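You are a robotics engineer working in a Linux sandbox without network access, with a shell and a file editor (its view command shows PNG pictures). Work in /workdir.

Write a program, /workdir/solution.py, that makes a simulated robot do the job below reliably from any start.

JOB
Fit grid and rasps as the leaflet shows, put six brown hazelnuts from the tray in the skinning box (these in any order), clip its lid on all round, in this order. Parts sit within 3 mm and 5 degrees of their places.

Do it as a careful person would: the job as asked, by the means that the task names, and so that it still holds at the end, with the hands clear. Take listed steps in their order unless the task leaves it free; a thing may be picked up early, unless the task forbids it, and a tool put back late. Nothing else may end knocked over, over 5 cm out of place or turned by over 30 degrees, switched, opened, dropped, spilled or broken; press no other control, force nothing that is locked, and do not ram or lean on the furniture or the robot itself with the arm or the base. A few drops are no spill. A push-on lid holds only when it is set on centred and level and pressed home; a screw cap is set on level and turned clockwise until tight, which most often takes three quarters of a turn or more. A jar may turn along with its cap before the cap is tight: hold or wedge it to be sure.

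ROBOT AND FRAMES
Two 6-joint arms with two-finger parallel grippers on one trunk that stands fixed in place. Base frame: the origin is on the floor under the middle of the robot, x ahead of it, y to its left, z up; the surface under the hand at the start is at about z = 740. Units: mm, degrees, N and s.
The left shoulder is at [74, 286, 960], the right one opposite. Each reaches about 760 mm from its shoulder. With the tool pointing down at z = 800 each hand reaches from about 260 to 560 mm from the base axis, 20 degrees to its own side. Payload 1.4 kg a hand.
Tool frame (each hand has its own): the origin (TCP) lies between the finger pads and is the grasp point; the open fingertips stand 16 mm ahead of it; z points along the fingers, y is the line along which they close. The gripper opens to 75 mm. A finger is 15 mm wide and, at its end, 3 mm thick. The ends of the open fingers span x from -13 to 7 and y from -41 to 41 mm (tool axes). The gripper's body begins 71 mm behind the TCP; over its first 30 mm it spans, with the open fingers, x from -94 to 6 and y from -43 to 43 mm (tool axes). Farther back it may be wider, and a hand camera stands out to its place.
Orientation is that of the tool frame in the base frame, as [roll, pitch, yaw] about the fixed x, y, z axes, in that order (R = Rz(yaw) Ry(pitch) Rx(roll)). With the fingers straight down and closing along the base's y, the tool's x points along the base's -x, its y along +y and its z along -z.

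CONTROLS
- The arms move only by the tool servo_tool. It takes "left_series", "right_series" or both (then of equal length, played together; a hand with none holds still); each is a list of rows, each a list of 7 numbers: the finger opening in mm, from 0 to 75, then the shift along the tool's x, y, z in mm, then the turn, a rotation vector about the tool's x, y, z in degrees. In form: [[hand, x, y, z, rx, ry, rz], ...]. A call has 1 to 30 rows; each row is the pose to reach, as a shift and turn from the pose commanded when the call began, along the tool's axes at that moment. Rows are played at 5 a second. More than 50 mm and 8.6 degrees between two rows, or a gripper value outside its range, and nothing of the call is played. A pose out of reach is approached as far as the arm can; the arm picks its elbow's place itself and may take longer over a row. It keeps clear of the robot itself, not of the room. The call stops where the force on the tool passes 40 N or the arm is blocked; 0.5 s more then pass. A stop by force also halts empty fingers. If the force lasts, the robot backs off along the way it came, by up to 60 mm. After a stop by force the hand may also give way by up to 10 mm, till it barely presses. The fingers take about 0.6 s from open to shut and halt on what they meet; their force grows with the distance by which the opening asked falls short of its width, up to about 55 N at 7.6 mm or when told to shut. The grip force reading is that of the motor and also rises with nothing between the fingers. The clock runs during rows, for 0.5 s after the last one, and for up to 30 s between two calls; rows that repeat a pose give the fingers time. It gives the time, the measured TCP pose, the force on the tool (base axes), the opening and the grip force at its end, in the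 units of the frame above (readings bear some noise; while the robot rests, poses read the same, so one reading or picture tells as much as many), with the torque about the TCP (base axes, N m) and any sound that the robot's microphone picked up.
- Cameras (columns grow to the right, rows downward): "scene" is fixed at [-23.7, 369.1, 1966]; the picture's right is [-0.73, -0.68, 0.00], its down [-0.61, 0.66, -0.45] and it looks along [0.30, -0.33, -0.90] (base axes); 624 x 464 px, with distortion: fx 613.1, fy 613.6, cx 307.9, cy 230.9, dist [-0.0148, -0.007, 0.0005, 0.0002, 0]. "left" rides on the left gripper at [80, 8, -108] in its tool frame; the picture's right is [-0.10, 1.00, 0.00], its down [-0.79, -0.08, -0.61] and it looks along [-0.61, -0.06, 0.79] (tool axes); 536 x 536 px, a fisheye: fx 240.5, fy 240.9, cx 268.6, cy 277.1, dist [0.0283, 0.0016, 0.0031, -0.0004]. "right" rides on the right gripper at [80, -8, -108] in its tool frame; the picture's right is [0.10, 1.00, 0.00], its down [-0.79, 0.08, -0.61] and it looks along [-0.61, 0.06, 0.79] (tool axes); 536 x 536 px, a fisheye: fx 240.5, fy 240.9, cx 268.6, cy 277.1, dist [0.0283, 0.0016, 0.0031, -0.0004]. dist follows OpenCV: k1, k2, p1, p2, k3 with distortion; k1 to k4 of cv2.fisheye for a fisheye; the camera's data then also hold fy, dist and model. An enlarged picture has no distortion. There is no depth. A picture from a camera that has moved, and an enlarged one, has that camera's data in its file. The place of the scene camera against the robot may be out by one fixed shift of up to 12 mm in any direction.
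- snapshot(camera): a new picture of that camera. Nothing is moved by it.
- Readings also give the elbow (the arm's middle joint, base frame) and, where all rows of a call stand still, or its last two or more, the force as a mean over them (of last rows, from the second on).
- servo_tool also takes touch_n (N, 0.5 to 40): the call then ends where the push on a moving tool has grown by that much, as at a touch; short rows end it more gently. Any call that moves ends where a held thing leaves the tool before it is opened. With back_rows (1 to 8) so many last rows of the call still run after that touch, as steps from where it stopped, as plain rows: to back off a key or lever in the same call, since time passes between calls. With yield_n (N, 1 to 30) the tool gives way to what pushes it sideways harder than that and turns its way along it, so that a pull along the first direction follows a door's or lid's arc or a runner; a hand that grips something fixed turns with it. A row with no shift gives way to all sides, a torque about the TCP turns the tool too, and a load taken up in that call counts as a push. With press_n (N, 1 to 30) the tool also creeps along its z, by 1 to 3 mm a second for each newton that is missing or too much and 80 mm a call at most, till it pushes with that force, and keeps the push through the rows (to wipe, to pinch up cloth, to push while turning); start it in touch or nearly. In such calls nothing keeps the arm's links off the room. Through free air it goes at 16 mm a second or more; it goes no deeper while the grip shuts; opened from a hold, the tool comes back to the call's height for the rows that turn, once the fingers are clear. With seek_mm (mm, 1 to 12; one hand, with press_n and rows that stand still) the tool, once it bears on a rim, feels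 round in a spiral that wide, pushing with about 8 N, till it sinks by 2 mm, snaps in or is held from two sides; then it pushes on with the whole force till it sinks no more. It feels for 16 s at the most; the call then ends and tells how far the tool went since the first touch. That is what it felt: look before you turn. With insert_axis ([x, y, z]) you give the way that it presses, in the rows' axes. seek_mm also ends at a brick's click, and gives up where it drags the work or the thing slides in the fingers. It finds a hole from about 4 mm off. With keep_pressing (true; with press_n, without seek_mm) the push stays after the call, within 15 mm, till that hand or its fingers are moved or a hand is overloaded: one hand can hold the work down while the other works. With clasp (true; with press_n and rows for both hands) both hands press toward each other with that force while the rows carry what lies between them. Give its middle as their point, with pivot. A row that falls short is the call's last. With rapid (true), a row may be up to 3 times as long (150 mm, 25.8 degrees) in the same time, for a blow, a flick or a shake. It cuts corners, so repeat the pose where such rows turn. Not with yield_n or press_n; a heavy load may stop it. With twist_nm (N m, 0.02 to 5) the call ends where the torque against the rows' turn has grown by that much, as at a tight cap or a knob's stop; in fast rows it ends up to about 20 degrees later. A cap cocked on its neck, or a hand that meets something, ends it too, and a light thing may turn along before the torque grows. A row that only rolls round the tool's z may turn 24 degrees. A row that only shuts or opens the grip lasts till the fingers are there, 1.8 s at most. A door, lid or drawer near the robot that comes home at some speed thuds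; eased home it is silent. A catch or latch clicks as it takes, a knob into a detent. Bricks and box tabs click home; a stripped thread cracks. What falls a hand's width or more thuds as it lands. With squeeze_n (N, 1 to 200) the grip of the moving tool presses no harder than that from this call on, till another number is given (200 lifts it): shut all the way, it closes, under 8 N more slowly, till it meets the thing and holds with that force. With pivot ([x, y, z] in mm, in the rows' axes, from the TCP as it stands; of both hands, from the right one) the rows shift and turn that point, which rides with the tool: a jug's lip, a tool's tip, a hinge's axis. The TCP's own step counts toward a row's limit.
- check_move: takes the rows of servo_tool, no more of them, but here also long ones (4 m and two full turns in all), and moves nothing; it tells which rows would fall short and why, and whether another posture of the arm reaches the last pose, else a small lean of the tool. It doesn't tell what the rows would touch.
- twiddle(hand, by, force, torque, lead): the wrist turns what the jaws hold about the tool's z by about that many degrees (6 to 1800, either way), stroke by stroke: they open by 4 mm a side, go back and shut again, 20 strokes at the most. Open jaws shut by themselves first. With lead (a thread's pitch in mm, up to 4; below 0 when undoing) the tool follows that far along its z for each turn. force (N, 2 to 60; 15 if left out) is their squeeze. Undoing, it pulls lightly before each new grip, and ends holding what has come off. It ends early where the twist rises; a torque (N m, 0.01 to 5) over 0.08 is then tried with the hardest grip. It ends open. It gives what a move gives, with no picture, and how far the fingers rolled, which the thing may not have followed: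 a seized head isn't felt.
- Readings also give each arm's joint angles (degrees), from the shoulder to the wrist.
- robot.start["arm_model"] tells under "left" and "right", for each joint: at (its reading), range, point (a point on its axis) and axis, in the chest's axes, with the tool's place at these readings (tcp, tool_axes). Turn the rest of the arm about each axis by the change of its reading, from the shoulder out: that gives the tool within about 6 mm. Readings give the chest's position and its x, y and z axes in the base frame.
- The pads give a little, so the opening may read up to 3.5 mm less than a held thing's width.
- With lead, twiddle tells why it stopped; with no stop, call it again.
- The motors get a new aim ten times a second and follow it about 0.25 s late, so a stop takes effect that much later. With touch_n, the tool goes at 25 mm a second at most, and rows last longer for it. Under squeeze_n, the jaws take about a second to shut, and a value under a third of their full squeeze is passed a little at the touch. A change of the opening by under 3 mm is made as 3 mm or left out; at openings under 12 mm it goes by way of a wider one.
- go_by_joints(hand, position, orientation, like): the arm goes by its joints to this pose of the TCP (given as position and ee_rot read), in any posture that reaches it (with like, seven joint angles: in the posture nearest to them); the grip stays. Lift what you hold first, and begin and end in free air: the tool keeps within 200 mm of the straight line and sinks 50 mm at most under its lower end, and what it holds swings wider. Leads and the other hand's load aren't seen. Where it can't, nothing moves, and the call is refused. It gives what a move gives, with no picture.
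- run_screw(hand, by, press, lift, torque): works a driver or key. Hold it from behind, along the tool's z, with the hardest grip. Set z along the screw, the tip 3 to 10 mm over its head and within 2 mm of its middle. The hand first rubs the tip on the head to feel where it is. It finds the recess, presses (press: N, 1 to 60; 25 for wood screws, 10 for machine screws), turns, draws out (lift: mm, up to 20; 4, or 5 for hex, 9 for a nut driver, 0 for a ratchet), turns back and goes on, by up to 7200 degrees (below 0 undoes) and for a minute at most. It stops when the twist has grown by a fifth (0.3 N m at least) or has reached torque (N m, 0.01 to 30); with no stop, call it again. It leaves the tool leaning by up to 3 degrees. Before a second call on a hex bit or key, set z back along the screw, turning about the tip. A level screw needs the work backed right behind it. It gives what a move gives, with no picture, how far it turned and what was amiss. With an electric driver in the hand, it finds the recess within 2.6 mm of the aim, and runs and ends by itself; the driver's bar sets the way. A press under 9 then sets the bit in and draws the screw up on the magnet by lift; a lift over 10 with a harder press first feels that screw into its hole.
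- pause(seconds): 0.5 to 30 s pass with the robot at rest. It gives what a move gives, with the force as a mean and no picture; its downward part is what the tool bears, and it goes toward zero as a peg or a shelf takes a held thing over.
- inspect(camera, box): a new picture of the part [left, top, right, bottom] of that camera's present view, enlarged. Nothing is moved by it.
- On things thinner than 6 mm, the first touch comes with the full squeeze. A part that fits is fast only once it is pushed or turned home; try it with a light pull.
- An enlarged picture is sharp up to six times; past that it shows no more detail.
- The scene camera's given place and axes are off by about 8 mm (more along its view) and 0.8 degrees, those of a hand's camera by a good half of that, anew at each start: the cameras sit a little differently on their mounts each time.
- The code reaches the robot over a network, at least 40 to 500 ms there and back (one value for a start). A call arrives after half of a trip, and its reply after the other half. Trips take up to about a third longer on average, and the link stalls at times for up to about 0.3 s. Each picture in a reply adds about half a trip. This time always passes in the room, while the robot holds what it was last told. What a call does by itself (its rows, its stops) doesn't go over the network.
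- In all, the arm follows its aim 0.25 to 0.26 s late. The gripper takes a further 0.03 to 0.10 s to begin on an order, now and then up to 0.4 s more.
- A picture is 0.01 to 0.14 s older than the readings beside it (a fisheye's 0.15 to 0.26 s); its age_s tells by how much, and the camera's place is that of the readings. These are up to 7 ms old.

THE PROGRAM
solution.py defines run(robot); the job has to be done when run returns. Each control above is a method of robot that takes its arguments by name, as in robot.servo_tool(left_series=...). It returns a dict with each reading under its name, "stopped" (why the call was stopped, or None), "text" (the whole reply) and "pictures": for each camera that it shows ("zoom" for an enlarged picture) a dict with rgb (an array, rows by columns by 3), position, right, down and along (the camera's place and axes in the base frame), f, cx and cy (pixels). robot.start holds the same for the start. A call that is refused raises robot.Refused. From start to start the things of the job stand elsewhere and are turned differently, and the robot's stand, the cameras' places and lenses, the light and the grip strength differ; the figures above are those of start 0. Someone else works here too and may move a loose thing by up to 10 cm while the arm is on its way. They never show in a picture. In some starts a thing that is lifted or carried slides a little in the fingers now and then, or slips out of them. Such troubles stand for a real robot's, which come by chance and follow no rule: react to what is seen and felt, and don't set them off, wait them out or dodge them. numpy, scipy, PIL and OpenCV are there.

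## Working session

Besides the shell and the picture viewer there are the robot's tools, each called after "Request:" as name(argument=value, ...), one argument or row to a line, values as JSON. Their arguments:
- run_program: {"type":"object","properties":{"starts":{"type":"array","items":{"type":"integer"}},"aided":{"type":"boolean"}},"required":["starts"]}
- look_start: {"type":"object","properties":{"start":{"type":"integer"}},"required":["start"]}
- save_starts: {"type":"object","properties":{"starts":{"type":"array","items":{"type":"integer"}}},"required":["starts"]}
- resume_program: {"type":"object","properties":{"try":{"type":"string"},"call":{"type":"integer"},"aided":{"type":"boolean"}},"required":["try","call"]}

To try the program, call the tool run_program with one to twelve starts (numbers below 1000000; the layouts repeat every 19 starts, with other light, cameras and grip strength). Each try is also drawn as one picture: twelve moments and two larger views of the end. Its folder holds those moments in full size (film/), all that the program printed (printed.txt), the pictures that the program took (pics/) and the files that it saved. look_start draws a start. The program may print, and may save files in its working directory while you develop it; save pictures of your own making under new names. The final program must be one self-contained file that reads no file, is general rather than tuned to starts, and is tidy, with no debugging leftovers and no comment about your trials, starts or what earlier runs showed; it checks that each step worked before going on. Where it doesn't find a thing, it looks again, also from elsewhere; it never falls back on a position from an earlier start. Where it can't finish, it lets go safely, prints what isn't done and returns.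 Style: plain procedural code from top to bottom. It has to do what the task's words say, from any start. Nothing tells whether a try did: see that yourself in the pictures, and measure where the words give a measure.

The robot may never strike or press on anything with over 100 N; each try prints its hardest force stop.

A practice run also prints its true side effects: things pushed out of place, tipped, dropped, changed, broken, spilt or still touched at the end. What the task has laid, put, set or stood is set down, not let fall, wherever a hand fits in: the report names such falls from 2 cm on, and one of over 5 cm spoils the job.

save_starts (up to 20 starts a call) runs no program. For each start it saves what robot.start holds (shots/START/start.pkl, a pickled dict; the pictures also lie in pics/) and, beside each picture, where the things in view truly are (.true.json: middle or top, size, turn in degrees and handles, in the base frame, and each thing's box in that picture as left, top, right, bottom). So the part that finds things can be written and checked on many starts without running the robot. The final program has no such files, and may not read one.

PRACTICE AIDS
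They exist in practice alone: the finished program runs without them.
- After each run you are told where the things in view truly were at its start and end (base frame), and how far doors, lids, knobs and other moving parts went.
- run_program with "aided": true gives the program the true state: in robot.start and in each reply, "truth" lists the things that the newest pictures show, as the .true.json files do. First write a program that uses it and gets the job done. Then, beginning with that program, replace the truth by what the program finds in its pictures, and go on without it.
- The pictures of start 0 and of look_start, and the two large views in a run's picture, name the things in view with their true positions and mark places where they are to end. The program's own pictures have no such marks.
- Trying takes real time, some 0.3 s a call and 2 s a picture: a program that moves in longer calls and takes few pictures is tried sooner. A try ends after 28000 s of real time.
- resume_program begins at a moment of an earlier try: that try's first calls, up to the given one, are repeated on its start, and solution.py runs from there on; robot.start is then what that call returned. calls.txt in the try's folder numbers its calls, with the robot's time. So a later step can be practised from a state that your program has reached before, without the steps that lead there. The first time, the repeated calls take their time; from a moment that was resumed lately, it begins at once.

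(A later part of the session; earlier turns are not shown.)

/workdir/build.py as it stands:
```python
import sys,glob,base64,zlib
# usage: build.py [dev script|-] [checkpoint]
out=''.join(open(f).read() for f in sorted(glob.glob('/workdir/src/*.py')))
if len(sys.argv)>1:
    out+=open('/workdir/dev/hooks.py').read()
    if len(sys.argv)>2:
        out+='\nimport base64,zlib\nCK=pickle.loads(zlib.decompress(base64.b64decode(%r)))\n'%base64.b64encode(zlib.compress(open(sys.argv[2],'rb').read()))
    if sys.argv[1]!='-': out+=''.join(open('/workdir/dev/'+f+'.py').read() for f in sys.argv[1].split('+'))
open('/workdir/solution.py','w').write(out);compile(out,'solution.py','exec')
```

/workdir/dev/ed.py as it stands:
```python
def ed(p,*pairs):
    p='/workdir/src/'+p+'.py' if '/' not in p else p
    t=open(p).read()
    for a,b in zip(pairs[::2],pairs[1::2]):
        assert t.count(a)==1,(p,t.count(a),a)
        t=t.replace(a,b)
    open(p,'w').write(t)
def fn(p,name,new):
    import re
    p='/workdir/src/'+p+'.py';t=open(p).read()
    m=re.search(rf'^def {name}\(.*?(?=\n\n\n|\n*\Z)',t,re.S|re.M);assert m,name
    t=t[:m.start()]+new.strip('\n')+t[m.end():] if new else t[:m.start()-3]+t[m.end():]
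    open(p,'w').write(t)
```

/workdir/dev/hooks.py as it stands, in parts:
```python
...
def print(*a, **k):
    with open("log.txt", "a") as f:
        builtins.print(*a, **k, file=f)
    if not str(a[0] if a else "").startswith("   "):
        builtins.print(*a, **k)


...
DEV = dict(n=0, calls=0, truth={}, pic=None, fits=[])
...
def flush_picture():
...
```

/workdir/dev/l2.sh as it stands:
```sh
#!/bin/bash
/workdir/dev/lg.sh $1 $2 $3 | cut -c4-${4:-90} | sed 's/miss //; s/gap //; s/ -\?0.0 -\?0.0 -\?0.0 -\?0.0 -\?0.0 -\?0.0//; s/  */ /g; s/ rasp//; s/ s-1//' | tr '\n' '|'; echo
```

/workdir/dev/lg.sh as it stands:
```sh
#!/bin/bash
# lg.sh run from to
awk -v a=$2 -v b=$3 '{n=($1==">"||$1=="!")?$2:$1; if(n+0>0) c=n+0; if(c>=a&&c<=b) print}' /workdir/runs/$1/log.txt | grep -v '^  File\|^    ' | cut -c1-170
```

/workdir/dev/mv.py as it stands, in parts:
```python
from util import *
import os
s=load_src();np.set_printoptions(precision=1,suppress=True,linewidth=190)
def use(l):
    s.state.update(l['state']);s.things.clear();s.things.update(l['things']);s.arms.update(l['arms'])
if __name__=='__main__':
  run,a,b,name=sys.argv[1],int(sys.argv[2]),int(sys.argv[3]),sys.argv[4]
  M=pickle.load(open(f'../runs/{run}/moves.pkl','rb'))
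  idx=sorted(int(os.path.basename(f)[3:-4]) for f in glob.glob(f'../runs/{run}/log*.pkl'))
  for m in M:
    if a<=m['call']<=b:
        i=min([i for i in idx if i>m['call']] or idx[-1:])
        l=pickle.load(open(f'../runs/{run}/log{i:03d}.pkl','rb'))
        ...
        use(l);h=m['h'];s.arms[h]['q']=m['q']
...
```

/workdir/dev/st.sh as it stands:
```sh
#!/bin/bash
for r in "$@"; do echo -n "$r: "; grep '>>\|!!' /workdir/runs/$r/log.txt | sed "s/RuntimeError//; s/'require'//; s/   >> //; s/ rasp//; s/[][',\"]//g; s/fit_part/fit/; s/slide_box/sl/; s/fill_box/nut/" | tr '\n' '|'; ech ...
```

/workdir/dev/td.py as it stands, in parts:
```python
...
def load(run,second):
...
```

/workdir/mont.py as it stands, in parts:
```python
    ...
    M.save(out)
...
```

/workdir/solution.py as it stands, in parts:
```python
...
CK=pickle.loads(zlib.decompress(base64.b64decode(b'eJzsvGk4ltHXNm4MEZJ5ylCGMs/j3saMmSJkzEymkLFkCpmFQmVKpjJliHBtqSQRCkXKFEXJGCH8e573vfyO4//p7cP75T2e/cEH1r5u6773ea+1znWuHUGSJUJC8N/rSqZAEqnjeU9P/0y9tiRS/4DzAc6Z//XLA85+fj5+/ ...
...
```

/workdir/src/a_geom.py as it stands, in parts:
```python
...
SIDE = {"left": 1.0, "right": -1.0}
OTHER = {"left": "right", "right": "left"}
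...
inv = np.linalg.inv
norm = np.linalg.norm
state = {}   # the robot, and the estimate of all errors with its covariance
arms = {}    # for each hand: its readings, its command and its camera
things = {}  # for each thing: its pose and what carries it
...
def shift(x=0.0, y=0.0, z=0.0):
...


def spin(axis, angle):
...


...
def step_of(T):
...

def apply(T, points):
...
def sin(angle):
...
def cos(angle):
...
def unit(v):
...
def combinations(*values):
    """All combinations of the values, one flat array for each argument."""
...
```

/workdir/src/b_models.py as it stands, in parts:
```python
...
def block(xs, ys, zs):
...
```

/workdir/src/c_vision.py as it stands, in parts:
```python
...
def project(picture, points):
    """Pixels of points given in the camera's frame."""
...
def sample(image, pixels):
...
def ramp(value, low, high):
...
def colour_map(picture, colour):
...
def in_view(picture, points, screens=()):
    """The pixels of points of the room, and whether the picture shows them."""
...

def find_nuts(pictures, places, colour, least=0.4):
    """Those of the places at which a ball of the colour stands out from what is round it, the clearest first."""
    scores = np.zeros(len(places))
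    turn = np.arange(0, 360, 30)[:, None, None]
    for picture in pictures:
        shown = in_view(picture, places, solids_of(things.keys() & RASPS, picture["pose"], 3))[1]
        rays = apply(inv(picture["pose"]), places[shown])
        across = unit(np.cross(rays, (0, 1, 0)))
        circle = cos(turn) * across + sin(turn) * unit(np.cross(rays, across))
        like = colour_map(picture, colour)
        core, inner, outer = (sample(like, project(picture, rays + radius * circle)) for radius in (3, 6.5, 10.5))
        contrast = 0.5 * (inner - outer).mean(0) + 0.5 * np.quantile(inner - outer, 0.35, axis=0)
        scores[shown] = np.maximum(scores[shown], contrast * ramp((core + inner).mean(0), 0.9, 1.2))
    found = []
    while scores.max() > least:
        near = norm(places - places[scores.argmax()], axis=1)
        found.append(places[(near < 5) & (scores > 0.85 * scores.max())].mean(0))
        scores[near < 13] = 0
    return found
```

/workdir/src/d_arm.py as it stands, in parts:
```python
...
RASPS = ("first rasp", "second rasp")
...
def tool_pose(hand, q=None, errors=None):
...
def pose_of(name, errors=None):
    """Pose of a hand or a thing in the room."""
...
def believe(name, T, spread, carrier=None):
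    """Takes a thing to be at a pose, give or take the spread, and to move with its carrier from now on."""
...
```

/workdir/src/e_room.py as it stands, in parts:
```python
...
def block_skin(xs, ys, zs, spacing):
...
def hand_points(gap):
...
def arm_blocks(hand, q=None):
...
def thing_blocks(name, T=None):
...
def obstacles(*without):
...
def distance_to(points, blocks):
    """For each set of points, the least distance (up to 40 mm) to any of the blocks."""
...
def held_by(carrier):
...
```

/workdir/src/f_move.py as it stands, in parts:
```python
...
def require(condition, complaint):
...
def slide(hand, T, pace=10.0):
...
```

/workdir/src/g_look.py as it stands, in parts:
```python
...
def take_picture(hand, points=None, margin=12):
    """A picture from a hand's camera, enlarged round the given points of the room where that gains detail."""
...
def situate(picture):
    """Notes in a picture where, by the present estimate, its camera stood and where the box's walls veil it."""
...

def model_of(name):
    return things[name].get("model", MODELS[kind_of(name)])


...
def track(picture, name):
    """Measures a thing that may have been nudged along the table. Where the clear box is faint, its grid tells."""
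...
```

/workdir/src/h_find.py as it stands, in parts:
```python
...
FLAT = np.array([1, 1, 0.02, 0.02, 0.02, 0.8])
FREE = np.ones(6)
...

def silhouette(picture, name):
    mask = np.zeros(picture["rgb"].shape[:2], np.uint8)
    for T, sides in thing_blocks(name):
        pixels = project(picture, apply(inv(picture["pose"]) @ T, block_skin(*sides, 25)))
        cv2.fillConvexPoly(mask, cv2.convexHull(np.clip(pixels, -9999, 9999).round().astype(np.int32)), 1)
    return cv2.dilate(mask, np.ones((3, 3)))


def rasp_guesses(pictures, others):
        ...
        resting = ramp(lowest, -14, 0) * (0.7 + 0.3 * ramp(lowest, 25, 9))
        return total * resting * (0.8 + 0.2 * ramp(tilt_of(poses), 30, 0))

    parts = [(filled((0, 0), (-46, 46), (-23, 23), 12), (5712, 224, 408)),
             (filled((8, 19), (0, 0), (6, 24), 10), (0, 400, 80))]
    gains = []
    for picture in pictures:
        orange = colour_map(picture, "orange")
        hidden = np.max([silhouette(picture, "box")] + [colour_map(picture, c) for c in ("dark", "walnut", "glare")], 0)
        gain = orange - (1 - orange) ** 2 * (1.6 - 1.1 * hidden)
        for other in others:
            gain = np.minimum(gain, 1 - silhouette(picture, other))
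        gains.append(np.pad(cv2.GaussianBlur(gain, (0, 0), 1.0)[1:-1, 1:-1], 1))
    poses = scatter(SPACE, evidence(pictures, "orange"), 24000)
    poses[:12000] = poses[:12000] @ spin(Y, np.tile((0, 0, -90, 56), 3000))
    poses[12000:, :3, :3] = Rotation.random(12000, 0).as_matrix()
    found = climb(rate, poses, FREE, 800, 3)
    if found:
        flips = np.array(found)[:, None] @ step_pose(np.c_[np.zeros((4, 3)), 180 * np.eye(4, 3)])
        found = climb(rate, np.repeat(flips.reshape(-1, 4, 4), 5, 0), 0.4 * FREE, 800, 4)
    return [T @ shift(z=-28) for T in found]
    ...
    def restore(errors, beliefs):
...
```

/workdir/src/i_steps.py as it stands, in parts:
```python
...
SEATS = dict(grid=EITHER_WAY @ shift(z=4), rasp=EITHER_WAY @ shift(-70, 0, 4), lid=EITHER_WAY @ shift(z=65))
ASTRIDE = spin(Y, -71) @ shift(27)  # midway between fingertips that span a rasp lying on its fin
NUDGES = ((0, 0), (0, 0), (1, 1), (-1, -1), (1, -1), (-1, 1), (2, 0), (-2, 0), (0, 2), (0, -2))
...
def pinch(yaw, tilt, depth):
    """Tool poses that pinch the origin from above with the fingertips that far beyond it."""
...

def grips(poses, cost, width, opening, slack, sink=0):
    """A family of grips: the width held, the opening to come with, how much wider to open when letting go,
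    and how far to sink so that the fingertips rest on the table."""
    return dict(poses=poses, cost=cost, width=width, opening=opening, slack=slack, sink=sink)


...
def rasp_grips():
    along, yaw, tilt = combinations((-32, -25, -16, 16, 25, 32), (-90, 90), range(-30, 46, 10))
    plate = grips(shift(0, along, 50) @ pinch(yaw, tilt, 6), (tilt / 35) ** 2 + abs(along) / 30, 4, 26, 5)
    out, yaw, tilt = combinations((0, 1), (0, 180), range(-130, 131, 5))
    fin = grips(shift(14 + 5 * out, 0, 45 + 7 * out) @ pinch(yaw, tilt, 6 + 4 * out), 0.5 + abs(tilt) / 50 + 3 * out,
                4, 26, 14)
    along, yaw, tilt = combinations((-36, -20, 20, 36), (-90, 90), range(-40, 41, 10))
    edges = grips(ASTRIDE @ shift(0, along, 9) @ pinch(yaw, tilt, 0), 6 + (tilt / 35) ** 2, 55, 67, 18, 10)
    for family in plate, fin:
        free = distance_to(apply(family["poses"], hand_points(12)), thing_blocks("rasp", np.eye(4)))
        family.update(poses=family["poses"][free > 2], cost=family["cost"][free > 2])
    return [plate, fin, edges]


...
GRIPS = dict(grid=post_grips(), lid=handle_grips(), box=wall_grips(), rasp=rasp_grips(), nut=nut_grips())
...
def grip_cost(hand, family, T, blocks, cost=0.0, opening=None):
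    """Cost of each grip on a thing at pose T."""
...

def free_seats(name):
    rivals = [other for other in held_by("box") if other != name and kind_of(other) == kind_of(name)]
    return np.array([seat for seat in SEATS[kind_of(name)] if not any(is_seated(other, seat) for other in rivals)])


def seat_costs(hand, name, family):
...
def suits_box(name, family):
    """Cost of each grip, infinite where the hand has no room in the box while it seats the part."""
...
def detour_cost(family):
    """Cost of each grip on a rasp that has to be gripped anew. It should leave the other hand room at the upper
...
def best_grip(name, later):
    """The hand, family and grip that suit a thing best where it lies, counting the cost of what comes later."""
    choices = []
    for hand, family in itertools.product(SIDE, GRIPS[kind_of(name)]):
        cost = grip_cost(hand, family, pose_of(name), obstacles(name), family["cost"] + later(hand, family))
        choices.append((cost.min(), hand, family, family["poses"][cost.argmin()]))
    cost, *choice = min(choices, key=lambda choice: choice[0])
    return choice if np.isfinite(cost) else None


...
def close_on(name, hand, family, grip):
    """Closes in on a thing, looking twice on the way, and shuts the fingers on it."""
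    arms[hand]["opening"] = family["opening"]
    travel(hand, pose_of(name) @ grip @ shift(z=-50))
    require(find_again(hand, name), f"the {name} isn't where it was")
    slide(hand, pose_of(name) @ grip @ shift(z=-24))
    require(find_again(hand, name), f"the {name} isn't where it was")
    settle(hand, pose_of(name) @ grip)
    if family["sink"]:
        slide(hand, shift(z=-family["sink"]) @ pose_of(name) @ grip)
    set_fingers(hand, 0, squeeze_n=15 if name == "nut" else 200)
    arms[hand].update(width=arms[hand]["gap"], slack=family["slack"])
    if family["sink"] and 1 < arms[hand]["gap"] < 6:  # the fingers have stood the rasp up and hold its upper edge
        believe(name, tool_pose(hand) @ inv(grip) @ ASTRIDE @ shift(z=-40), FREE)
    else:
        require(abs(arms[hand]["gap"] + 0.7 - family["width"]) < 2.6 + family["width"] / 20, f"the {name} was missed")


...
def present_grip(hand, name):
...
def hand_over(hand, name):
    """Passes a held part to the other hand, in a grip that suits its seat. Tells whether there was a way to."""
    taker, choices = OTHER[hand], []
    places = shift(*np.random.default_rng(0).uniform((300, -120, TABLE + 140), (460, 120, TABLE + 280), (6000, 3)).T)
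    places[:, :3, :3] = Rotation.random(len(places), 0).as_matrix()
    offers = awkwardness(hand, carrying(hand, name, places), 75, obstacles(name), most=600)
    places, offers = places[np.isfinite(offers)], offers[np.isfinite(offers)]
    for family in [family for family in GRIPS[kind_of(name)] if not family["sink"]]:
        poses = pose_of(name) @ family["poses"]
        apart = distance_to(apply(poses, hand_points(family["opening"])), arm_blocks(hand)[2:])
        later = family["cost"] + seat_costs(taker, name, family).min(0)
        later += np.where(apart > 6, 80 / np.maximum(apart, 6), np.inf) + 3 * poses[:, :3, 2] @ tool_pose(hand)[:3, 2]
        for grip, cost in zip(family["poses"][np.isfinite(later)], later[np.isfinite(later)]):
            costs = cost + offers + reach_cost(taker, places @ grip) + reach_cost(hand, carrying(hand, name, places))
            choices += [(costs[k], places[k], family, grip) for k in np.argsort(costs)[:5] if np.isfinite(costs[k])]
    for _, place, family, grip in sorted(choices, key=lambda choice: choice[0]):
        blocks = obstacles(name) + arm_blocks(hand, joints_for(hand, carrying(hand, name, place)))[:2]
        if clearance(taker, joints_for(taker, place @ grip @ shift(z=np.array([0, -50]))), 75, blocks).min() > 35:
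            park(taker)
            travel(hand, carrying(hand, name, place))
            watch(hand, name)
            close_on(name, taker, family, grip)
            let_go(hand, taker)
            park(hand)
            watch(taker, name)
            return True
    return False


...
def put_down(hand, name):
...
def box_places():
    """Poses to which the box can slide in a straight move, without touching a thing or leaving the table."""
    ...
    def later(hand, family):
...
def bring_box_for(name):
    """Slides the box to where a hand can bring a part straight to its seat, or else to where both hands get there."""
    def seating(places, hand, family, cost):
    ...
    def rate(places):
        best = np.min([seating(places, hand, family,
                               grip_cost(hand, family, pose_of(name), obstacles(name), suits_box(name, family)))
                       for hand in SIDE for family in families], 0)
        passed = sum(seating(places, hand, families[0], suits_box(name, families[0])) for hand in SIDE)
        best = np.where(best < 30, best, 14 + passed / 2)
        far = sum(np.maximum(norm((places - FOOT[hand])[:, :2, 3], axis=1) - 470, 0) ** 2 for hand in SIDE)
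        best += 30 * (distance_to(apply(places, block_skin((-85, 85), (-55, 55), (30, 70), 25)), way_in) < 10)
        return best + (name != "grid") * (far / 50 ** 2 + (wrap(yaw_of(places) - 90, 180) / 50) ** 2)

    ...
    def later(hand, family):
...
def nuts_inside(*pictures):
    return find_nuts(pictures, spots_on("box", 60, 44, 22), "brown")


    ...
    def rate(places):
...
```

View /workdir/v/a.png

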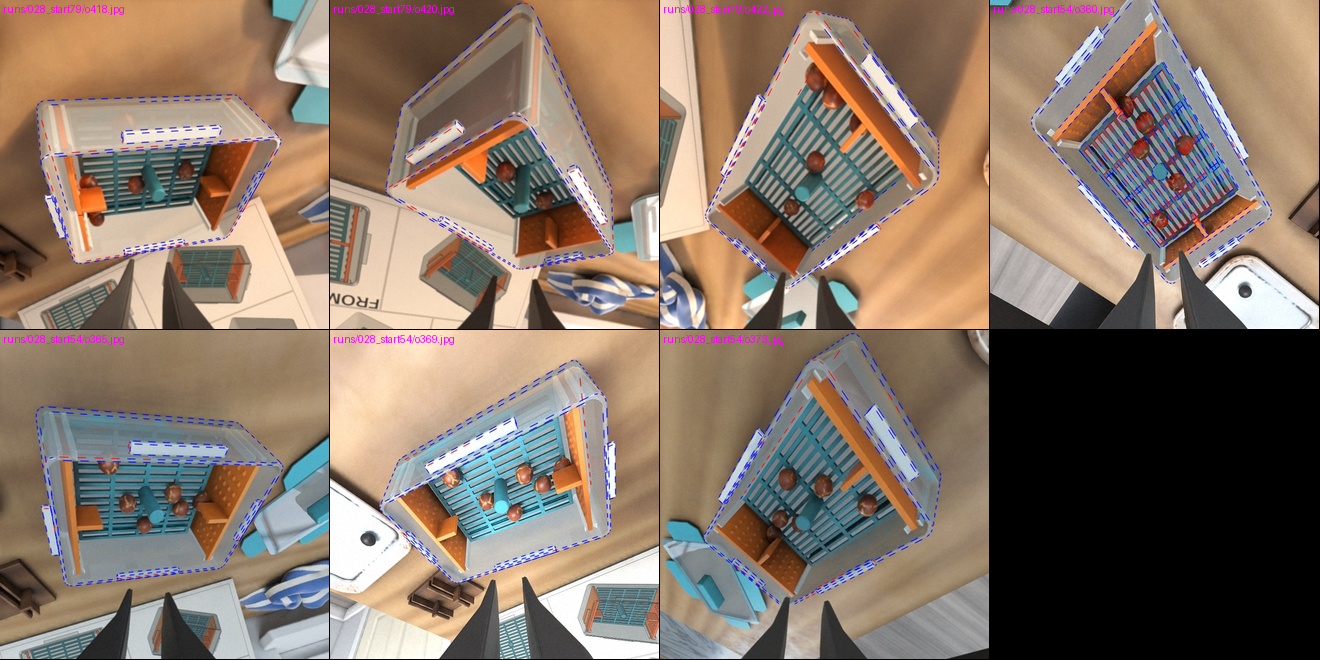

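```bash
cd /workdir/dev; df -h /workdir | tail -1; cat > tn3.py <<'E'
from mv import *
tot=np.zeros(4,int);full=[0,0]
for run in sys.argv[1:]:
    for f in sorted(glob.glob(f'../runs/{run}/log*.pkl')):
        l=pickle.load(open(f,'rb'))
        if not l['state'].get('delivered') or l['things']['lid']['carrier']:continue
        use(l);p=l['pic']
        if p.get('model')=='fisheye':continue
        c=s.project(p,s.apply(s.inv(p['pose'])@s.pose_of('box'),(0,0,30)))
        if abs(c-p['rgb'].shape[0]/2).max()>p['rgb'].shape[0]/4:continue
        tb=[t for t in l['truth'] if t['name']=='skinning box']
        if not tb:continue
        p['float']=p['rgb'].astype(np.float32)
        if not s.track(p,'box'):continue
        B=s.shift(*tb[0]['centre'][:2],740)@s.spin(2,tb[0]['yaw'])
        if B[:3,0]@s.pose_of('box')[:3,0]<0:B=B@s.spin(2,180)
        tn=np.array([s.apply(s.inv(B),t['centre']) for t in l['truth'] if 'nut' in t['name'] and 755<t['centre'][2]<775]).reshape(-1,3)
        fo=np.array([s.apply(s.inv(s.pose_of('box')),x) for x in s.nuts_inside(s.situate(p))]).reshape(-1,3)
        d=np.linalg.norm(tn[:,None,:2]-fo[None,:,:2],axis=2)
        hit=(d<8).any(1).sum();false=len(fo)-hit
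        tot+=(l['state']['delivered'],len(tn),hit,false)
        if l['state']['delivered']==6:full[0]+=1;full[1]+=len(fo)==6
        if len(fo)>l['state']['delivered'] or false:print(run,l['calls'],l['state']['delivered'],len(tn),len(fo),fo[~(d<8).any(0)].round())
print(tot,full)
E
python3 tn3.py 028_start{51,49,50,54,55,60,79} 027_start{38,44,47,48,53,56}
python3 - <<'E'
from ed import *
fn('c_vision','find_nuts','''
def find_nuts(pictures, places, colour, least=0.4):
    """Those of the places at which a ball of the colour stands out from what is round it, the clearest first.
    The rasps have much the same colour, so what they cover tells nothing."""
    scores = np.zeros(len(places))
    turn = np.arange(0, 360, 30)[:, None, None]
    for picture in pictures:
        shown = in_view(picture, places)[1]
        rays = apply(inv(picture["pose"]), places[shown])
        across = unit(np.cross(rays, (0, 1, 0)))
        circle = cos(turn) * across + sin(turn) * unit(np.cross(rays, across))
        covered, like = silhouette(picture, *things.keys() & RASPS), colour_map(picture, colour)
        core, inner, outer = (sample(np.where(covered, neutral, like), project(picture, rays + radius * circle))
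                              for radius, neutral in ((3, 0.5), (6.5, 0.5), (10.5, 0.0)))
        contrast = 0.5 * (inner - outer).mean(0) + 0.5 * np.quantile(inner - outer, 0.35, axis=0)
        scores[shown] = np.maximum(scores[shown], contrast * ramp((core + inner).mean(0), 0.9, 1.2))
    found = []
    while scores.max() > least:
        near = norm(places - places[scores.argmax()], axis=1)
        found.append(places[(near < 5) & (scores > 0.85 * scores.max())].mean(0))
        scores[near < 13] = 0
    return found
''')
fn('h_find','silhouette','')
ed('g_look','def model_of(name):','''def silhouette(picture, *names):
    mask = np.zeros(picture["rgb"].shape[:2], np.uint8)
    for T, sides in (part for name in names for part in thing_blocks(name)):
        pixels = project(picture, apply(inv(picture["pose"]) @ T, block_skin(*sides, 25)))
        cv2.fillConvexPoly(mask, cv2.convexHull(np.clip(pixels, -9999, 9999).round().astype(np.int32)), 1)
    return cv2.dilate(mask, np.ones((3, 3)))


def model_of(name):''')
ed('h_find','''        for other in others:
            gain = np.minimum(gain, 1 - silhouette(picture, other))
''','''        gain = np.minimum(gain, 1 - silhouette(picture, *others))
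''')
E
python3 tn3.py 028_start{51,49,50,54,55,60,79} 027_start{38,44,47,48,53,56}
```

```text
/dev/vda        252G   12G   70G  15% /
[377 376 272   0] [32, 12]
028_start49 261 1 1 2 [[50.  3. 22.]]
028_start49 279 2 2 3 [[50.  6. 22.]]
028_start49 312 4 4 4 [[48.  1. 22.]]
028_start49 360 5 5 5 [[50.  1. 22.]]
028_start49 377 6 6 6 [[49. -1. 22.]]
028_start79 374 3 3 2 [[26.  3. 22.]]
028_start79 406 5 5 3 [[24.  9. 22.]]
027_start44 200 2 2 2 [[-46.   6.  22.]]
027_start44 216 3 2 2 [[-46.   5.  22.]]
027_start53 222 2 2 3 [[44.  4. 22.]]
027_start53 272 5 5 6 [[-48.  -4.  22.]]
[377 376 310  11] [32, 21]
```

```bash
cd /workdir/dev; python3 - <<'E'
from ed import *
ed('g_look','def silhouette(picture, *names):','def silhouette(picture, names, margin=0.0):',
'''        pixels = project(picture, apply(inv(picture["pose"]) @ T, block_skin(*sides, 25)))
        cv2.fill''','''        points = block_skin(*np.sort(sides) + (-margin, margin), 25)
        pixels = project(picture, apply(inv(picture["pose"]) @ T, points))
        cv2.fill''')
ed('h_find','silhouette(picture, *others)','silhouette(picture, others)','''        hidden = np.max([silhouette(picture, "box")] + [colour_map(picture, c) for c in ("dark", "walnut", "glare")], 0)
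''','''        hidden = np.max([colour_map(picture, colour) for colour in ("dark", "walnut", "glare")], 0)
        hidden = np.maximum(hidden, silhouette(picture, ["box"]))
''')
ed('c_vision','silhouette(picture, *things.keys() & RASPS)','silhouette(picture, things.keys() & RASPS, 2.5)')
E
python3 tn3.py 028_start{51,49,50,54,55,60,79} 027_start{38,44,47,48,53,56}
```

```text
[377 376 294   0] [32, 15]
```

```bash
cd /workdir/dev; sed -i 's/things.keys() & RASPS, 2.5)/things.keys() \& RASPS, 1.5)/' ../src/c_vision.py; python3 tn3.py 028_start{51,49,50,54,55,60,79} 027_start{38,44,47,48,53,56} 026_start{12,14,15,17,2,7}; ./l2.sh 028_start60 103 180 64
```

```text
028_start49 261 1 1 2 [[51.  4. 22.]]
028_start49 360 5 5 5 [[50.  2. 22.]]
028_start54 373 6 6 5 [[ 51. -12.  22.]]
027_start53 272 5 5 5 [[-49.  -4.  22.]]
[377 376 298   4] [32, 15]
103 r box: ok 0.89/163 s4 -0.0 -0.1 -0.5 -0.2 0.1 0.1|103 r grid: ok 0.99/166 s0 -0.1 -0.5 0.3 0.6 -0.2 -0.3|>> 103 fit_part first|>> 103 slide_box|106 r grid: ok 0.98/33 s4 2.1 1.0 -0.4 -0.5 0.0 -0.1|> 107 r 0.6 -0.8 1.8 33.6|108 r grid: ok 0.97/13 s1 0.4 0.1 -0.1 -0.1 0.0 -0.0|> 109 r -0.1 0.2 0.2 33.6|> 111 r 6.1 0.6 2.1 11.5|> 112 r 0.9 -0.7 0.1 11.5|> 114 r -0.8 0.4 -1.8 23.7|115 r grid: ok 0.93/28 s2 1.1 1.9 0.1 -0.2 -0.1 -0.3|115 r box: ok 0.86/154 s3 -0.8 -0.2 0.4 -0.1 0.1 -0.5|117 r first: ok 1.00/58 s1 -2.2 -0.4 -0.8 -0.3 -0.2 -0.0|> 118 r -0.1 -0.1 1.2 67.5|119 r first: ok 1.00/47 s1 -0.3 0.2 -0.9 -0.1 -0.0 0.0|> 120 r -0.4 0.2 -0.1 67.5|> 121 r 0.5 -0.2 5.8 67.5|!! 122 RuntimeError('the first was missed') ['fit_part',|back: the first was missed|> 123 l -0.6 0.2 0.1 74.6|> 125 r -0.2 0.5 -0.3 0.0|> 127 r -1.8 0.3 0.7 8.0|>> 127 survey|144 r box: ok 0.87/166 s10 -0.5 1.3 -0.9 0.6 0.1 -0.0|144 r grid: ok 0.98/122 s1 -0.4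 -0.1 1.0 0.5 -0.8 -0.0|found lid [526. 201. 740. -0. 0. 62.]; grid [527. -31. 74|>> 152 fit_part first|>> 152 slide_box|154 r first: ok 1.00/49 s0 -0.7 -0.8 0.9 -0.2 -0.2 -0.2|> 155 r -0.1 0.0 1.3 66.9|156 r first: ok 1.00/43 s3 -0.7 1.0 -1.4 -0.1 -0.0 0.1|> 157 r 1.5 -0.5 0.6 66.9|> 158 r 0.6 -1.1 -0.0 66.9|> 159 r 1.8 0.5 7.0 66.9|> 161 r -2.0 1.2 -3.2 2.9 [-296.5 -107.3 45.1]|162 r first: ok 0.86/28 s6 -0.5 -4.8 -4.1 -3.5 0.1 0.2|162 r first: ok 0.86/28 s2 -0.5 -4.6 -4.3 -3.2 0.2 0.2|162 r first: ok 0.86/28 s0 -0.5 -4.1 -4.4 -2.7 0.2 0.2|162 r first: ok 0.81/24 s0 -0.6 -3.7 -4.4 -2.3 0.2 0.2|163 r first: ok 0.89/30 s0 0.0 -0.3 -0.2 -0.1 -0.0 0.0|163 r first: ok 0.84/26 s0 -0.1 -0.7 -0.2 -0.2 -0.0 0.1|163 r first: ok 0.76/19 s0 -0.8 1.2 0.0 1.9 0.5 0.6|163 r first: ok 0.84/26 s0 -0.0 1.8 -0.4 1.5 0.1 -0.2|>> 163 hand_over right first|>> 163 put_down right first|> 166 r 0.6 0.8 -1.2 2.9 [ 84.3 162.6 13.4]|> 167 r 0.1 -0.4 -0.2 2.9 [ 83.2 162.8 8.5]|> 168 r -0.2 0.1 -1.3 2.9 [ 83.9 163.1 1.5]|> 169 r 2.2 2.1 3.4 2.9 [ 86.1 159.7 0.9]|> 170 r 1.0 0.2 0.9 2.9 [ 86.4 158.5 1.9]|> 172 r 0.0 0.6 0.8 22.7|>> 172 slide_box|174 r first: NO 0.33/1|174 r first: NO 0.35/1|!! 174 RuntimeError("the first isn't where it was") ['fi|back: the first isn't where it was|> 175 l 0.8 -1.0 -0.1 74.6|> 177 r 0.7 0.0 1.3 25.9|> 179 r 0.5 0.5 0.6 33.9|>> 179 survey|
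```

```bash
cd /workdir/dev; sed -i 's/things.keys() & RASPS, 1.5)/things.keys() \& RASPS, 2.5)/' ../src/c_vision.py; cat > trs.py <<'E'
from mv import *
for run in sys.argv[1:]:
    known=[];print(run,end=': ')
    for f in sorted(glob.glob(f'../runs/{run}/log*.pkl')):
        l=pickle.load(open(f,'rb'))
        for t in l['truth'] or []:
            k=(*map(int,t['centre']),int(t.get('yaw',0)),t.get('tilt')) if 'rasp' in t['name'] else None
            if k and not any(np.abs(np.subtract(k,o)).max()<3 for o in known) and k[2]<790: known.append(k);print(l['calls'],*k,end='; ')
    print()
E
python3 trs.py 028_start60 028_start79; cd ..; rm -f v/*; python3 mont.py v/a.png 4 330 runs/028_start60/o{119,156,162,163,174,247,304,344}.jpg
```

```text
028_start60: 1 642 -200 768 2 0; 1 622 -336 749 119 56; 130 644 -321 749 127 56; 174 383 22 749 159 56; 234 413 81 752 -41 90; 304 628 66 752 140 90; 385 541 -84 772 -55 0; 400 532 -89 772 -67 0; 441 484 20 772 113 0; 579 529 -89 772 -67 0; 622 452 6 772 156 0; 622 561 -43 772 -24 0; 642 577 28 772 97 0; 642 592 -91 772 -83 0; 
028_start79: 1 642 -200 768 2 0; 1 622 -336 749 119 56; 154 401 82 768 139 0; 188 505 22 772 112 0; 199 490 1 772 125 0; 219 442 131 759 29 77; 261 587 28 772 67 0; 315 537 -82 772 -113 0; 315 584 28 772 67 0; 524 531 -85 772 -86 0; 524 523 35 772 94 0; 598 562 -34 772 -27 0; 598 455 20 772 154 0; 621 589 -80 772 -85 0; 621 579 39 772 95 0; 
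```

View /workdir/v/a.png

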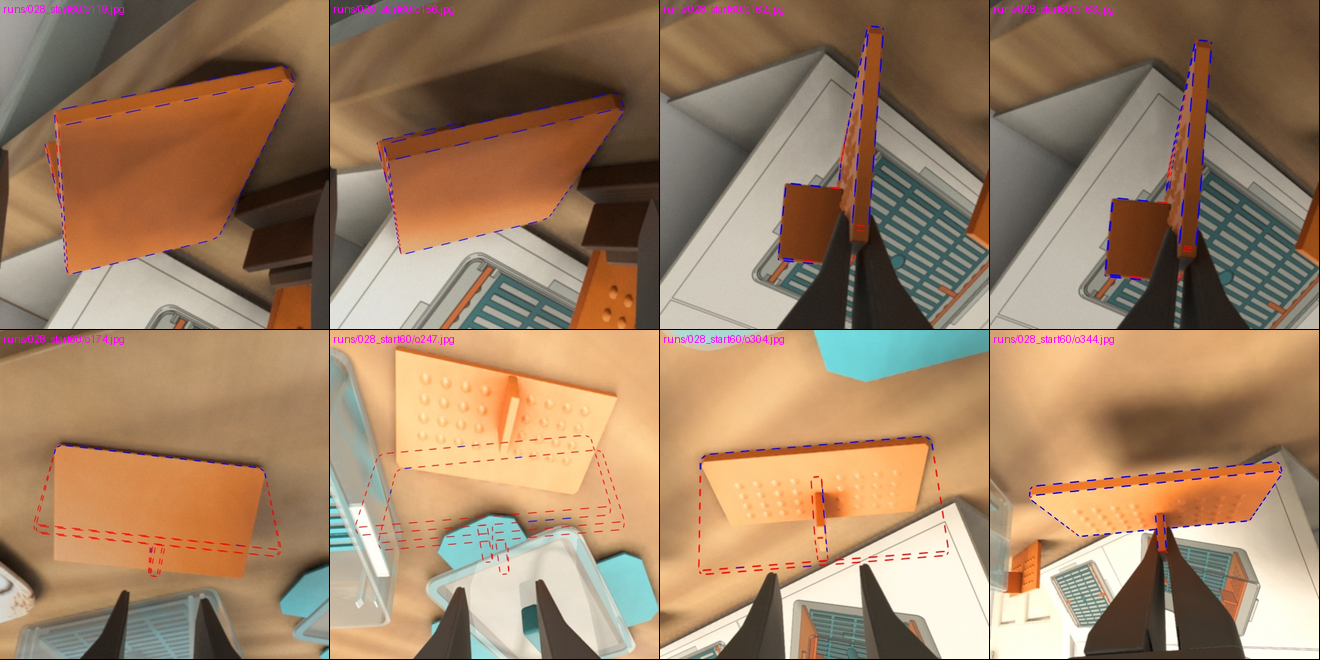

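```bash
cd /workdir/dev; cat > q.py <<'E'
from mv import *
globals().update({k:v for k,v in s.__dict__.items() if k[0]!="_"})
for run,n in (('028_start60',163),('028_start60',221),('028_start60',293),('028_start60',344),('028_start79',141),('028_start79',207),('028_start79',269)):
    l=pickle.load(open(f'../runs/{run}/log{n:03d}.pkl','rb'));use(l)
    h=[h for h in SIDE if held_by(h)][0];name=held_by(h)[0]
    g=present_grip(h,name);G=g['poses'][0]
    print(run,n,h,name,'tip',apply(G,(0,0,16)).round(),'z',G[:3,2].round(2),'x',G[:3,0].round(1),'suits',suits_box(name,g),'box',step_of(pose_of('box'))[[0,1,5]].round(),'setb',state['setbacks'])
    t=OTHER[h]
    for fam in GRIPS['rasp'][:2]:
        poses = pose_of(name) @ fam["poses"]
        apart = distance_to(apply(poses, hand_points(fam["opening"])), arm_blocks(h)[2:])
        sb=np.isfinite(suits_box(name,fam));sc=np.isfinite(seat_costs(t,name,fam).min(0))
        print('    n',len(apart),'apart',(apart>6).sum(),'suits',sb.sum(),'seat',sc.sum(),'apart&suits',((apart>6)&sb).sum(),'apart&seat',((apart>6)&sc).sum(),'max apart',apart[sb].max().round(),apart[sc].max().round() if sc.any() else None)
E
python3 q.py
```

```text
028_start60 163 right first rasp tip [  0. -34.  52.] z [ 0.   0.7 -0.7] x [-0.  -0.7 -0.7] suits [inf] box [527. -31.  97.] setb 1
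    n 74 apart 4 suits 42 seat 10 apart&suits 0 apart&seat 0 max apart -7.0 -25.0
    n 113 apart 39 suits 40 seat 10 apart&suits 0 apart&seat 0 max apart -1.0 -15.0
028_start60 221 left first rasp tip [ 6. 35. 27.] z [ 0.9  0.  -0.3] x [-0.  1. -0.] suits [inf] box [527. -31.  97.] setb 2
    n 74 apart 0 suits 42 seat 19 apart&suits 0 apart&seat 0 max apart -5.0 -5.0
    n 113 apart 0 suits 40 seat 18 apart&suits 0 apart&seat 0 max apart -0.0 -0.0
028_start60 293 left first rasp tip [10.  1. 41.] z [-0.8  0.  -0.7] x [ 0.6 -0.  -0.8] suits [inf] box [507. -31. 125.] setb 3
    n 74 apart 0 suits 42 seat 24 apart&suits 0 apart&seat 0 max apart -17.0 -24.0
    n 113 apart 0 suits 40 seat 0 apart&suits 0 apart&seat 0 max apart -9.0 None
028_start60 344 left first rasp tip [11.  1. 50.] z [-0.8 -0.   0.7] x [-0.6 -0.  -0.8] suits [inf] box [507. -31. 125.] setb 4
    n 74 apart 27 suits 42 seat 24 apart&suits 6 apart&seat 3 max apart 9.0 9.0
    n 113 apart 0 suits 40 seat 0 apart&suits 0 apart&seat 0 max apart 2.0 None
028_start79 141 right first rasp tip [  0. -33.  51.] z [ 0.   0.7 -0.7] x [ 0.  -0.7 -0.7] suits [inf] box [524. -27. -67.] setb 0
    n 74 apart 4 suits 42 seat 13 apart&suits 0 apart&seat 0 max apart -7.0 -25.0
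    n 113 apart 38 suits 41 seat 14 apart&suits 0 apart&seat 0 max apart -0.0 -15.0
028_start79 207 right second rasp tip [ 8.  0. 43.] z [-0.8  0.  -0.6] x [ 0.6  0.  -0.8] suits [1.5] box [523. -42. -54.] setb 0
    n 74 apart 0 suits 42 seat 0 apart&suits 0 apart&seat 0 max apart -16.0 None
    n 113 apart 0 suits 41 seat 6 apart&suits 0 apart&seat 0 max apart -9.0 -9.0
028_start79 269 right second rasp tip [10.  0. 49.] z [-0.9 -0.   0.5] x [-0.5  0.  -0.9] suits [inf] box [ 560.  -22. -112.] setb 1
    n 74 apart 22 suits 42 seat 1 apart&suits 2 apart&seat 1 max apart 7.0 6.0
    n 113 apart 0 suits 41 seat 0 apart&suits 0 apart&seat 0 max apart 2.0 None
```

```bash
cd /workdir; cat > dev/ck.py <<'E'
import pickle,sys
l=pickle.load(open(f'/workdir/runs/{sys.argv[1]}/log{int(sys.argv[2]):03d}.pkl','rb'));del l['pic'],l['truth'];pickle.dump(l,open('/tmp/ck.pkl','wb'))
E
cat > dev/x8.py <<'E'


_play3 = play


def play(h, path, *a, **k):
    r = _play3(h, path, *a, **k)
    if tool_pose(h)[2, 3] < 860:
        p = take_picture(h, apply(tool_pose(h), block((-70, 60), (-50, 50), (0, 90))))
        n = DEV["name"]
        print("   now", DEV["calls"], tool_pose(h)[:3, 3].round(1), arms[h]["gap"], arms[h]["force"], "up in rasp", np.degrees(pose_of(n)[2, :2]), *[f'{[int(c) for c in t["centre"]]}{t["yaw"]:.0f}/{t["tilt"]}' for t in DEV["last"] if "rasp" in t["name"] and norm(t["centre"] - pose_of(n)[:3, 3]) < 70])
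    return r


def run(robot):
    restore(robot, CK)
    h = [h for h in SIDE if held_by(h)][0]
    DEV["name"] = held_by(h)[0]
    put_down(h, DEV["name"])
    flush_picture()
E
python3 dev/ck.py 028_start60 163; python3 build.py x8 /tmp/ck.pkl
```

```text
(no output)
```

Request:
resume_program(
  try="028_start60",
  call=163,
  aided=true,
)

```text
start 60: the program ran to its end; ended at 359 s after 20 calls; force stops 0; side effects: none; picture: runs/030_start60/film.png
truly, at the start (base frame, mm): skinning box middle [578.0, -32.0, 775.0], turned -82.0 degrees; grid middle [415.0, 7.0, 764.0], turned 3.0 degrees; rasp plate middle [642.0, -200.0, 768.0], turned 2.0 degrees; rasp plate middle [622.0, -336.0, 749.0], turned 119.0 degrees; brown hazelnut middle [428.0, -211.0, 749.0], turned -44.0 degrees; skinning box inside top [578.0, -32.0, 755.0], turned -82.0 degrees; brown hazelnut middle [358.0, -178.0, 749.0], turned 92.0 degrees; brown hazelnut middle [385.0, -155.0, 749.0], turned -41.0 degrees; brown hazelnut middle [411.0, -131.0, 749.0], turned -152.0 degrees; brown hazelnut middle [355.0, -141.0, 749.0], turned -17.0 degrees; brown hazelnut middle [393.0, -194.0, 749.0], turned 129.0 degrees; skinning box lid middle [528.0, 198.0, 757.0], turned -119.0 degrees; skinning box front clip middle [464.0, 234.0, 746.0], turned to 0.0 degrees (shut 0.0, open 90.0); skinning box left clip middle [578.0, 289.0, 746.0], turned to 0.0 degrees (shut 0.0, open 90.0); burnt hazelnut middle [369.0, -219.0, 749.0], turned 76.0 degrees; skinning box right clip middle [479.0, 108.0, 746.0], turned to 0.0 degrees (shut 0.0, open 90.0)
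truly, at the end (base frame, mm): skinning box middle [527.0, -33.0, 775.0], turned -83.0 degrees; grid middle [526.0, -32.0, 768.0], turned -83.0 degrees; rasp plate middle [642.0, -200.0, 768.0], turned 2.0 degrees; rasp plate middle [384.0, 23.0, 749.0], turned 159.0 degrees; brown hazelnut middle [428.0, -211.0, 749.0], turned -44.0 degrees; skinning box inside top [527.0, -33.0, 755.0], turned -83.0 degrees; brown hazelnut middle [358.0, -178.0, 749.0], turned 92.0 degrees; brown hazelnut middle [385.0, -155.0, 749.0], turned -41.0 degrees; brown hazelnut middle [411.0, -131.0, 749.0], turned -152.0 degrees; brown hazelnut middle [355.0, -141.0, 749.0], turned -17.0 degrees; brown hazelnut middle [393.0, -194.0, 749.0], turned 129.0 degrees; skinning box lid middle [528.0, 198.0, 757.0], turned -119.0 degrees; tray middle [392.0, -173.0, 748.0], turned 103.0 degrees; burnt hazelnut middle [424.0, -169.0, 749.0], turned 11.0 degrees; burnt hazelnut middle [369.0, -219.0, 749.0], turned 76.0 degrees; skinning box right clip middle [479.0, 108.0, 746.0], turned to 0.0 degrees (shut 0.0, open 90.0)
truly, parts that move: skinning box front clip turns from 0 (shut) to 90 (open) degrees: 0 at the start, 0 to 0 on the way, 0 at the end; skinning box left clip turns from 0 (shut) to 90 (open) degrees: 0 at the start, 0 to 0 on the way, 0 at the end; skinning box right clip turns from 0 (shut) to 90 (open) degrees: 0 at the start, 0 to 0 on the way, 0 at the end; skinning box back clip turns from 0 (shut) to 90 (open) degrees: 0 at the start, 0 to 0 on the way, 0 at the end
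```

```bash
cd /workdir; grep ' now' runs/030_start60/log.txt | cut -c7-200
```

```text
 169 [338.6  -9.2 834.1] 2.9 [ 0.7 -0.6  0.5] up in rasp [ 1.4 -0.2] [365, 25, 798]159/2
 171 [338.6  -9.4 816.4] 2.9 [-0.6 -0.5  1.7] up in rasp [ 1.3 -0.4] [364, 25, 780]160/3
 173 [338.7  -9.7 812.2] 2.9 [-0.8 -0.4  1.1] up in rasp [1.5 0. ] [364, 25, 776]160/2
 175 [338.6  -9.6 805.7] 2.9 [0.8 0.1 0.8] up in rasp [ 1.5 -0.1] [364, 25, 770]160/2
 177 [340.7  -7.1 803.9] 2.9 [-0.4  0.1  0.9] up in rasp [1.8 0.8] [367, 27, 769]160/2
 179 [340.6  -6.6 804.4] 2.9 [ 0.4 -1.  -0.7] up in rasp [1.8 0.8] [367, 27, 769]160/2
 181 [341.1  -6.6 804.6] 23.0 [ 0.  -0.3 -0.6] up in rasp [1.8 0.9] [372, 27, 767]159/8
 183 [328.4 -39.3 840.6] 22.7 [ 2.   0.9 -1.5] up in rasp [1.8 0.9] [384, 23, 749]159/56
```

```bash
cd /workdir/dev; ./st.sh 028_start49 027_start56 027_start41 $(cd ../runs; ls -d 02[0-6]_start{3,11,18,22,30} 2>/dev/null) | cut -c1-700; python3 trs.py 028_start49 027_start56 027_start41 | cut -c1-300
```

```text
028_start49: 6 survey|20 calibrate|41 survey|64 fit grid|64 sl|100 fit first|100 sl|119 hand_over left first|119 put_down left first|129 sl|179 fit second|179 sl|230 nut|249 nut|266 nut|284 nut|301 nut|317 nut|331 stray_nuts|365 nut|379 stray_nuts|404 fit_lid|404 sl|432 clip_lid|469 put_box_back|469 sl|
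027_start56: 6 survey|20 calibrate|43 survey|67 fit grid|67 sl|95 fit first|95 sl|117 hand_over right first|157 fit second|157 sl|185 nut|201 nut|217 nut|233 nut|250 nut|268 nut|285 nut|289 fit_lid|289 sl|333 clip_lid|370 put_box_back|370 sl|
027_start41: 6 survey|20 calibrate|43 survey|66 fit grid|66 sl|95 fit first|95 sl|   !! 107 (no hand can get at the first) fit fetch take |112 survey|138 fit first|138 sl|   !! 209 (the first isnt seen in the fingers) fit lower_into_box watch|212 survey|   !! 231 (the box isnt where it was) survey check_box |233 put_down right first|239 survey|   !! 259 (the box isnt where it was) survey check_box |263 survey|   !! 283 (the box isnt where it was) survey check_box |287 survey|   !! 324 (the second isnt found) survey find_rasps guess |329 survey|   !! 344 (the box isnt where it was) survey check_box |
020_start3: 
021_start3: 
022_start22: 6 survey|20 calibrate|43 survey|
022_start30: 6 survey|20 calibrate|   !! 41 (the right camera doesnt find the things from close by) calibrate |46 survey|61 calibrate|82 survey|105 fit grid|105 sl|134 fit first|134 sl|157 hand_over left first|157 put_down left first|168 sl|215 fit second|215 sl|266 nut|286 nut|305 nut|324 nut|343 nut|362 nut|383 nut|390 fit_lid|390 sl|416 clip_lid|449 put_box_back|449 sl|462 sl|
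028_start49: 1 592 -6 756 -94 94; 1 576 -136 776 -94 0; 131 395 233 752 -79 90; 176 476 38 772 -84 0; 192 381 194 772 100 0; 230 402 75 772 -80 0; 483 540 111 772 -82 0; 483 523 230 772 98 0; 
027_start56: 1 571 -193 776 -90 0; 1 630 -313 752 -27 90; 157 405 23 772 88 0; 185 401 -97 772 -91 0; 333 404 -97 772 -91 0; 382 552 -91 772 -90 0; 382 552 28 772 90 0; 
027_start41: 1 642 -200 768 2 0; 1 622 -336 749 119 56; 
```

```bash
cd /workdir/dev; python3 - <<'E'
from ed import *
ed('i_steps',
'ASTRIDE = spin(Y, -71) @ shift(27)  # midway between fingertips that span a rasp lying on its fin',
'STOOD_UP = spin(Y, -71) @ shift(27, 0, -42)  # where fingers that span a rasp lying on its fin bring it as they shut',
'''def grips(poses, cost, width, opening, slack, sink=0):
    """A family of grips: the width held, the opening to come with, how much wider to open when letting go,
    and how far to sink so that the fingertips rest on the table."""
    return dict(poses=poses, cost=cost, width=width, opening=opening, slack=slack, sink=sink)''',
'''def grips(poses, cost, width, opening, slack, scoop=False):
    """A family of grips: the width held, the opening to come with, how much wider to open when letting go,
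    and whether the fingertips sweep along the table and stand the thing up."""
    return dict(poses=poses, cost=cost, width=width, opening=opening, slack=slack, scoop=scoop,
                rise=STOOD_UP if scoop else np.eye(4))''',
'''    along, yaw, tilt = combinations((-36, -20, 20, 36), (-90, 90), range(-40, 41, 10))
    edges = grips(ASTRIDE @ shift(0, along, 9) @ pinch(yaw, tilt, 0), 6 + (tilt / 35) ** 2, 55, 67, 18, 10)
''','''    along, yaw, tilt = combinations((-36, -28, -20, -14, 14, 20, 28, 36), (-90, 90), range(-40, 41, 5))
    edges = grips(shift(0, along, 51) @ pinch(yaw, tilt, 0), 6 + (tilt / 35) ** 2, 4, 67, 5, scoop=True)
''',
'cost = grip_cost(hand, family, pose_of(name), obstacles(name), family["cost"] + later(hand, family))\n        choices.append((cost.min(), hand, family, family["poses"][cost.argmin()]))',
'cost = pick_cost(hand, family, name, family["cost"] + later(hand, family))\n        choices.append((cost.min(), hand, family, family["rise"] @ family["poses"][cost.argmin()]))',
'def free_seats(name):','''def pick_cost(hand, family, name, cost):
    return grip_cost(hand, family, pose_of(name) @ family["rise"], obstacles(name), cost)


def free_seats(name):''',
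'''        best = np.min([seating(places, hand, family,
                               grip_cost(hand, family, pose_of(name), obstacles(name), suits_box(name, family)))
''','''        best = np.min([seating(places, hand, family, pick_cost(hand, family, name, suits_box(name, family)))
''',
'''    if family["sink"]:
        slide(hand, shift(z=-family["sink"]) @ pose_of(name) @ grip)
''','''    if family["scoop"]:
        slide(hand, shift(z=-10) @ pose_of(name) @ grip)
''',
'''    if family["sink"] and 1 < arms[hand]["gap"] < 6:  # the fingers have stood the rasp up and hold its upper edge
        believe(name, tool_pose(hand) @ inv(grip) @ ASTRIDE @ shift(z=-40), FREE)
    else:
        require(abs(arms[hand]["gap"] + 0.7 - family["width"]) < 2.6 + family["width"] / 20, f"the {name} was missed")
''','''    if family["scoop"] and arms[hand]["gap"] > 48:  # the rasp hasn't stood up and is held by both edges
        return
    require(abs(arms[hand]["gap"] + 0.7 - family["width"]) < 2.6 + family["width"] / 20, f"the {name} was missed")
    if family["scoop"]:
        believe(name, tool_pose(hand) @ inv(grip) @ STOOD_UP, FREE)
''',
'if not family["sink"]]','if not family["scoop"]]')
E
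cat > q.py <<'E'
from mv import *
import time
globals().update({k:v for k,v in s.__dict__.items() if k[0]!="_"})
name='first rasp'
for run,n in (('028_start60',103),('028_start79',119),('027_start41',95)):
    l=pickle.load(open(f'../runs/{run}/ck_{n:03d}.pkl','rb'));use(l)
    fam=GRIPS['rasp'][2]
    pc=pick_cost('right',fam,name,fam['cost']);sb=suits_box(name,fam)
    for k in np.where(np.isfinite(pc))[0]:
        G=fam['poses'][k];print('  ',apply(G,(0,0,16)).round()[1],G[:3,2].round(2),G[:3,0].round(1),pc[k].round(1),sb[k].round(1))
    def fake(rate):
        places, moves = box_places();c=rate(places) + norm(moves / (150, 150, 90), axis=1) + 4 * moves.any(1)
        print(moves[c.argmin()],c.min());believe('box',places[c.argmin()],FLAT)
    s.slide_box=fake;t=time.time();bring_box_for(name);print(time.time()-t)
    h,f,G=best_grip(name,lambda hand,family:np.minimum(seat_costs(hand, name, family).min(0), detour_cost(family)))
    G=inv(STOOD_UP)@G;print(run,h,apply(G,(0,0,16)).round(),G[:3,2].round(2),seat_costs(h,name,grips(G[None],0,4,4,0)))
E
python3 q.py
```

```text
   -35.0 [ 0.   0.3 -1. ] [-0.  -1.  -0.3] 11.5 7.3
   -35.0 [ 0.   0.3 -0.9] [-0.  -0.9 -0.3] 9.9 7.4
   -35.0 [ 0.   0.4 -0.9] [-0.  -0.9 -0.4] 9.4 7.9
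   -35.0 [ 0.   0.5 -0.9] [-0.  -0.9 -0.5] 9.1 inf
   -35.0 [ 0.   0.6 -0.8] [-0.  -0.8 -0.6] 9.2 inf
   -35.0 [ 0.   0.6 -0.8] [-0.  -0.8 -0.6] 9.7 inf
   -27.0 [ 0.   0.4 -0.9] [-0.  -0.9 -0.4] 14.1 7.6
   -27.0 [ 0.   0.5 -0.9] [-0.  -0.9 -0.5] 11.4 8.1
   -27.0 [ 0.   0.6 -0.8] [-0.  -0.8 -0.6] 10.7 8.3
   -27.0 [ 0.   0.6 -0.8] [-0.  -0.8 -0.6] 10.3 9.0
   -19.0 [ 0.   0.4 -0.9] [-0.  -0.9 -0.4] 13.9 7.6
   -19.0 [ 0.   0.6 -0.8] [-0.  -0.8 -0.6] 12.4 9.0
[-60   0   0] 20.80242140021429
0.7635402679443359
028_start60 right [ -0. -35.  51.] [ 0.   0.3 -0.9] [[inf]
 [4.1]]
   -35.0 [ 0.   0.5 -0.9] [-0.  -0.9 -0.5] 14.8 inf
   -35.0 [ 0.   0.6 -0.8] [-0.  -0.8 -0.6] 12.9 inf
   -35.0 [ 0.   0.6 -0.8] [-0.  -0.8 -0.6] 12.2 inf
[-60   0  15] 26.53805953571412
0.7172162532806396
028_start79 right [  0. -35.  52.] [ 0.   0.6 -0.8] [[inf]
 [inf]]
[-60   0   0] 26.567643342488
0.7188763618469238Traceback (most recent call last):
  File "/workdir/dev/q.py", line 15, in <module>
    h,f,G=best_grip(name,lambda hand,family:np.minimum(seat_costs(hand, name, family).min(0), detour_cost(family)))
    ^^^^^
TypeError: cannot unpack non-iterable NoneType object
```

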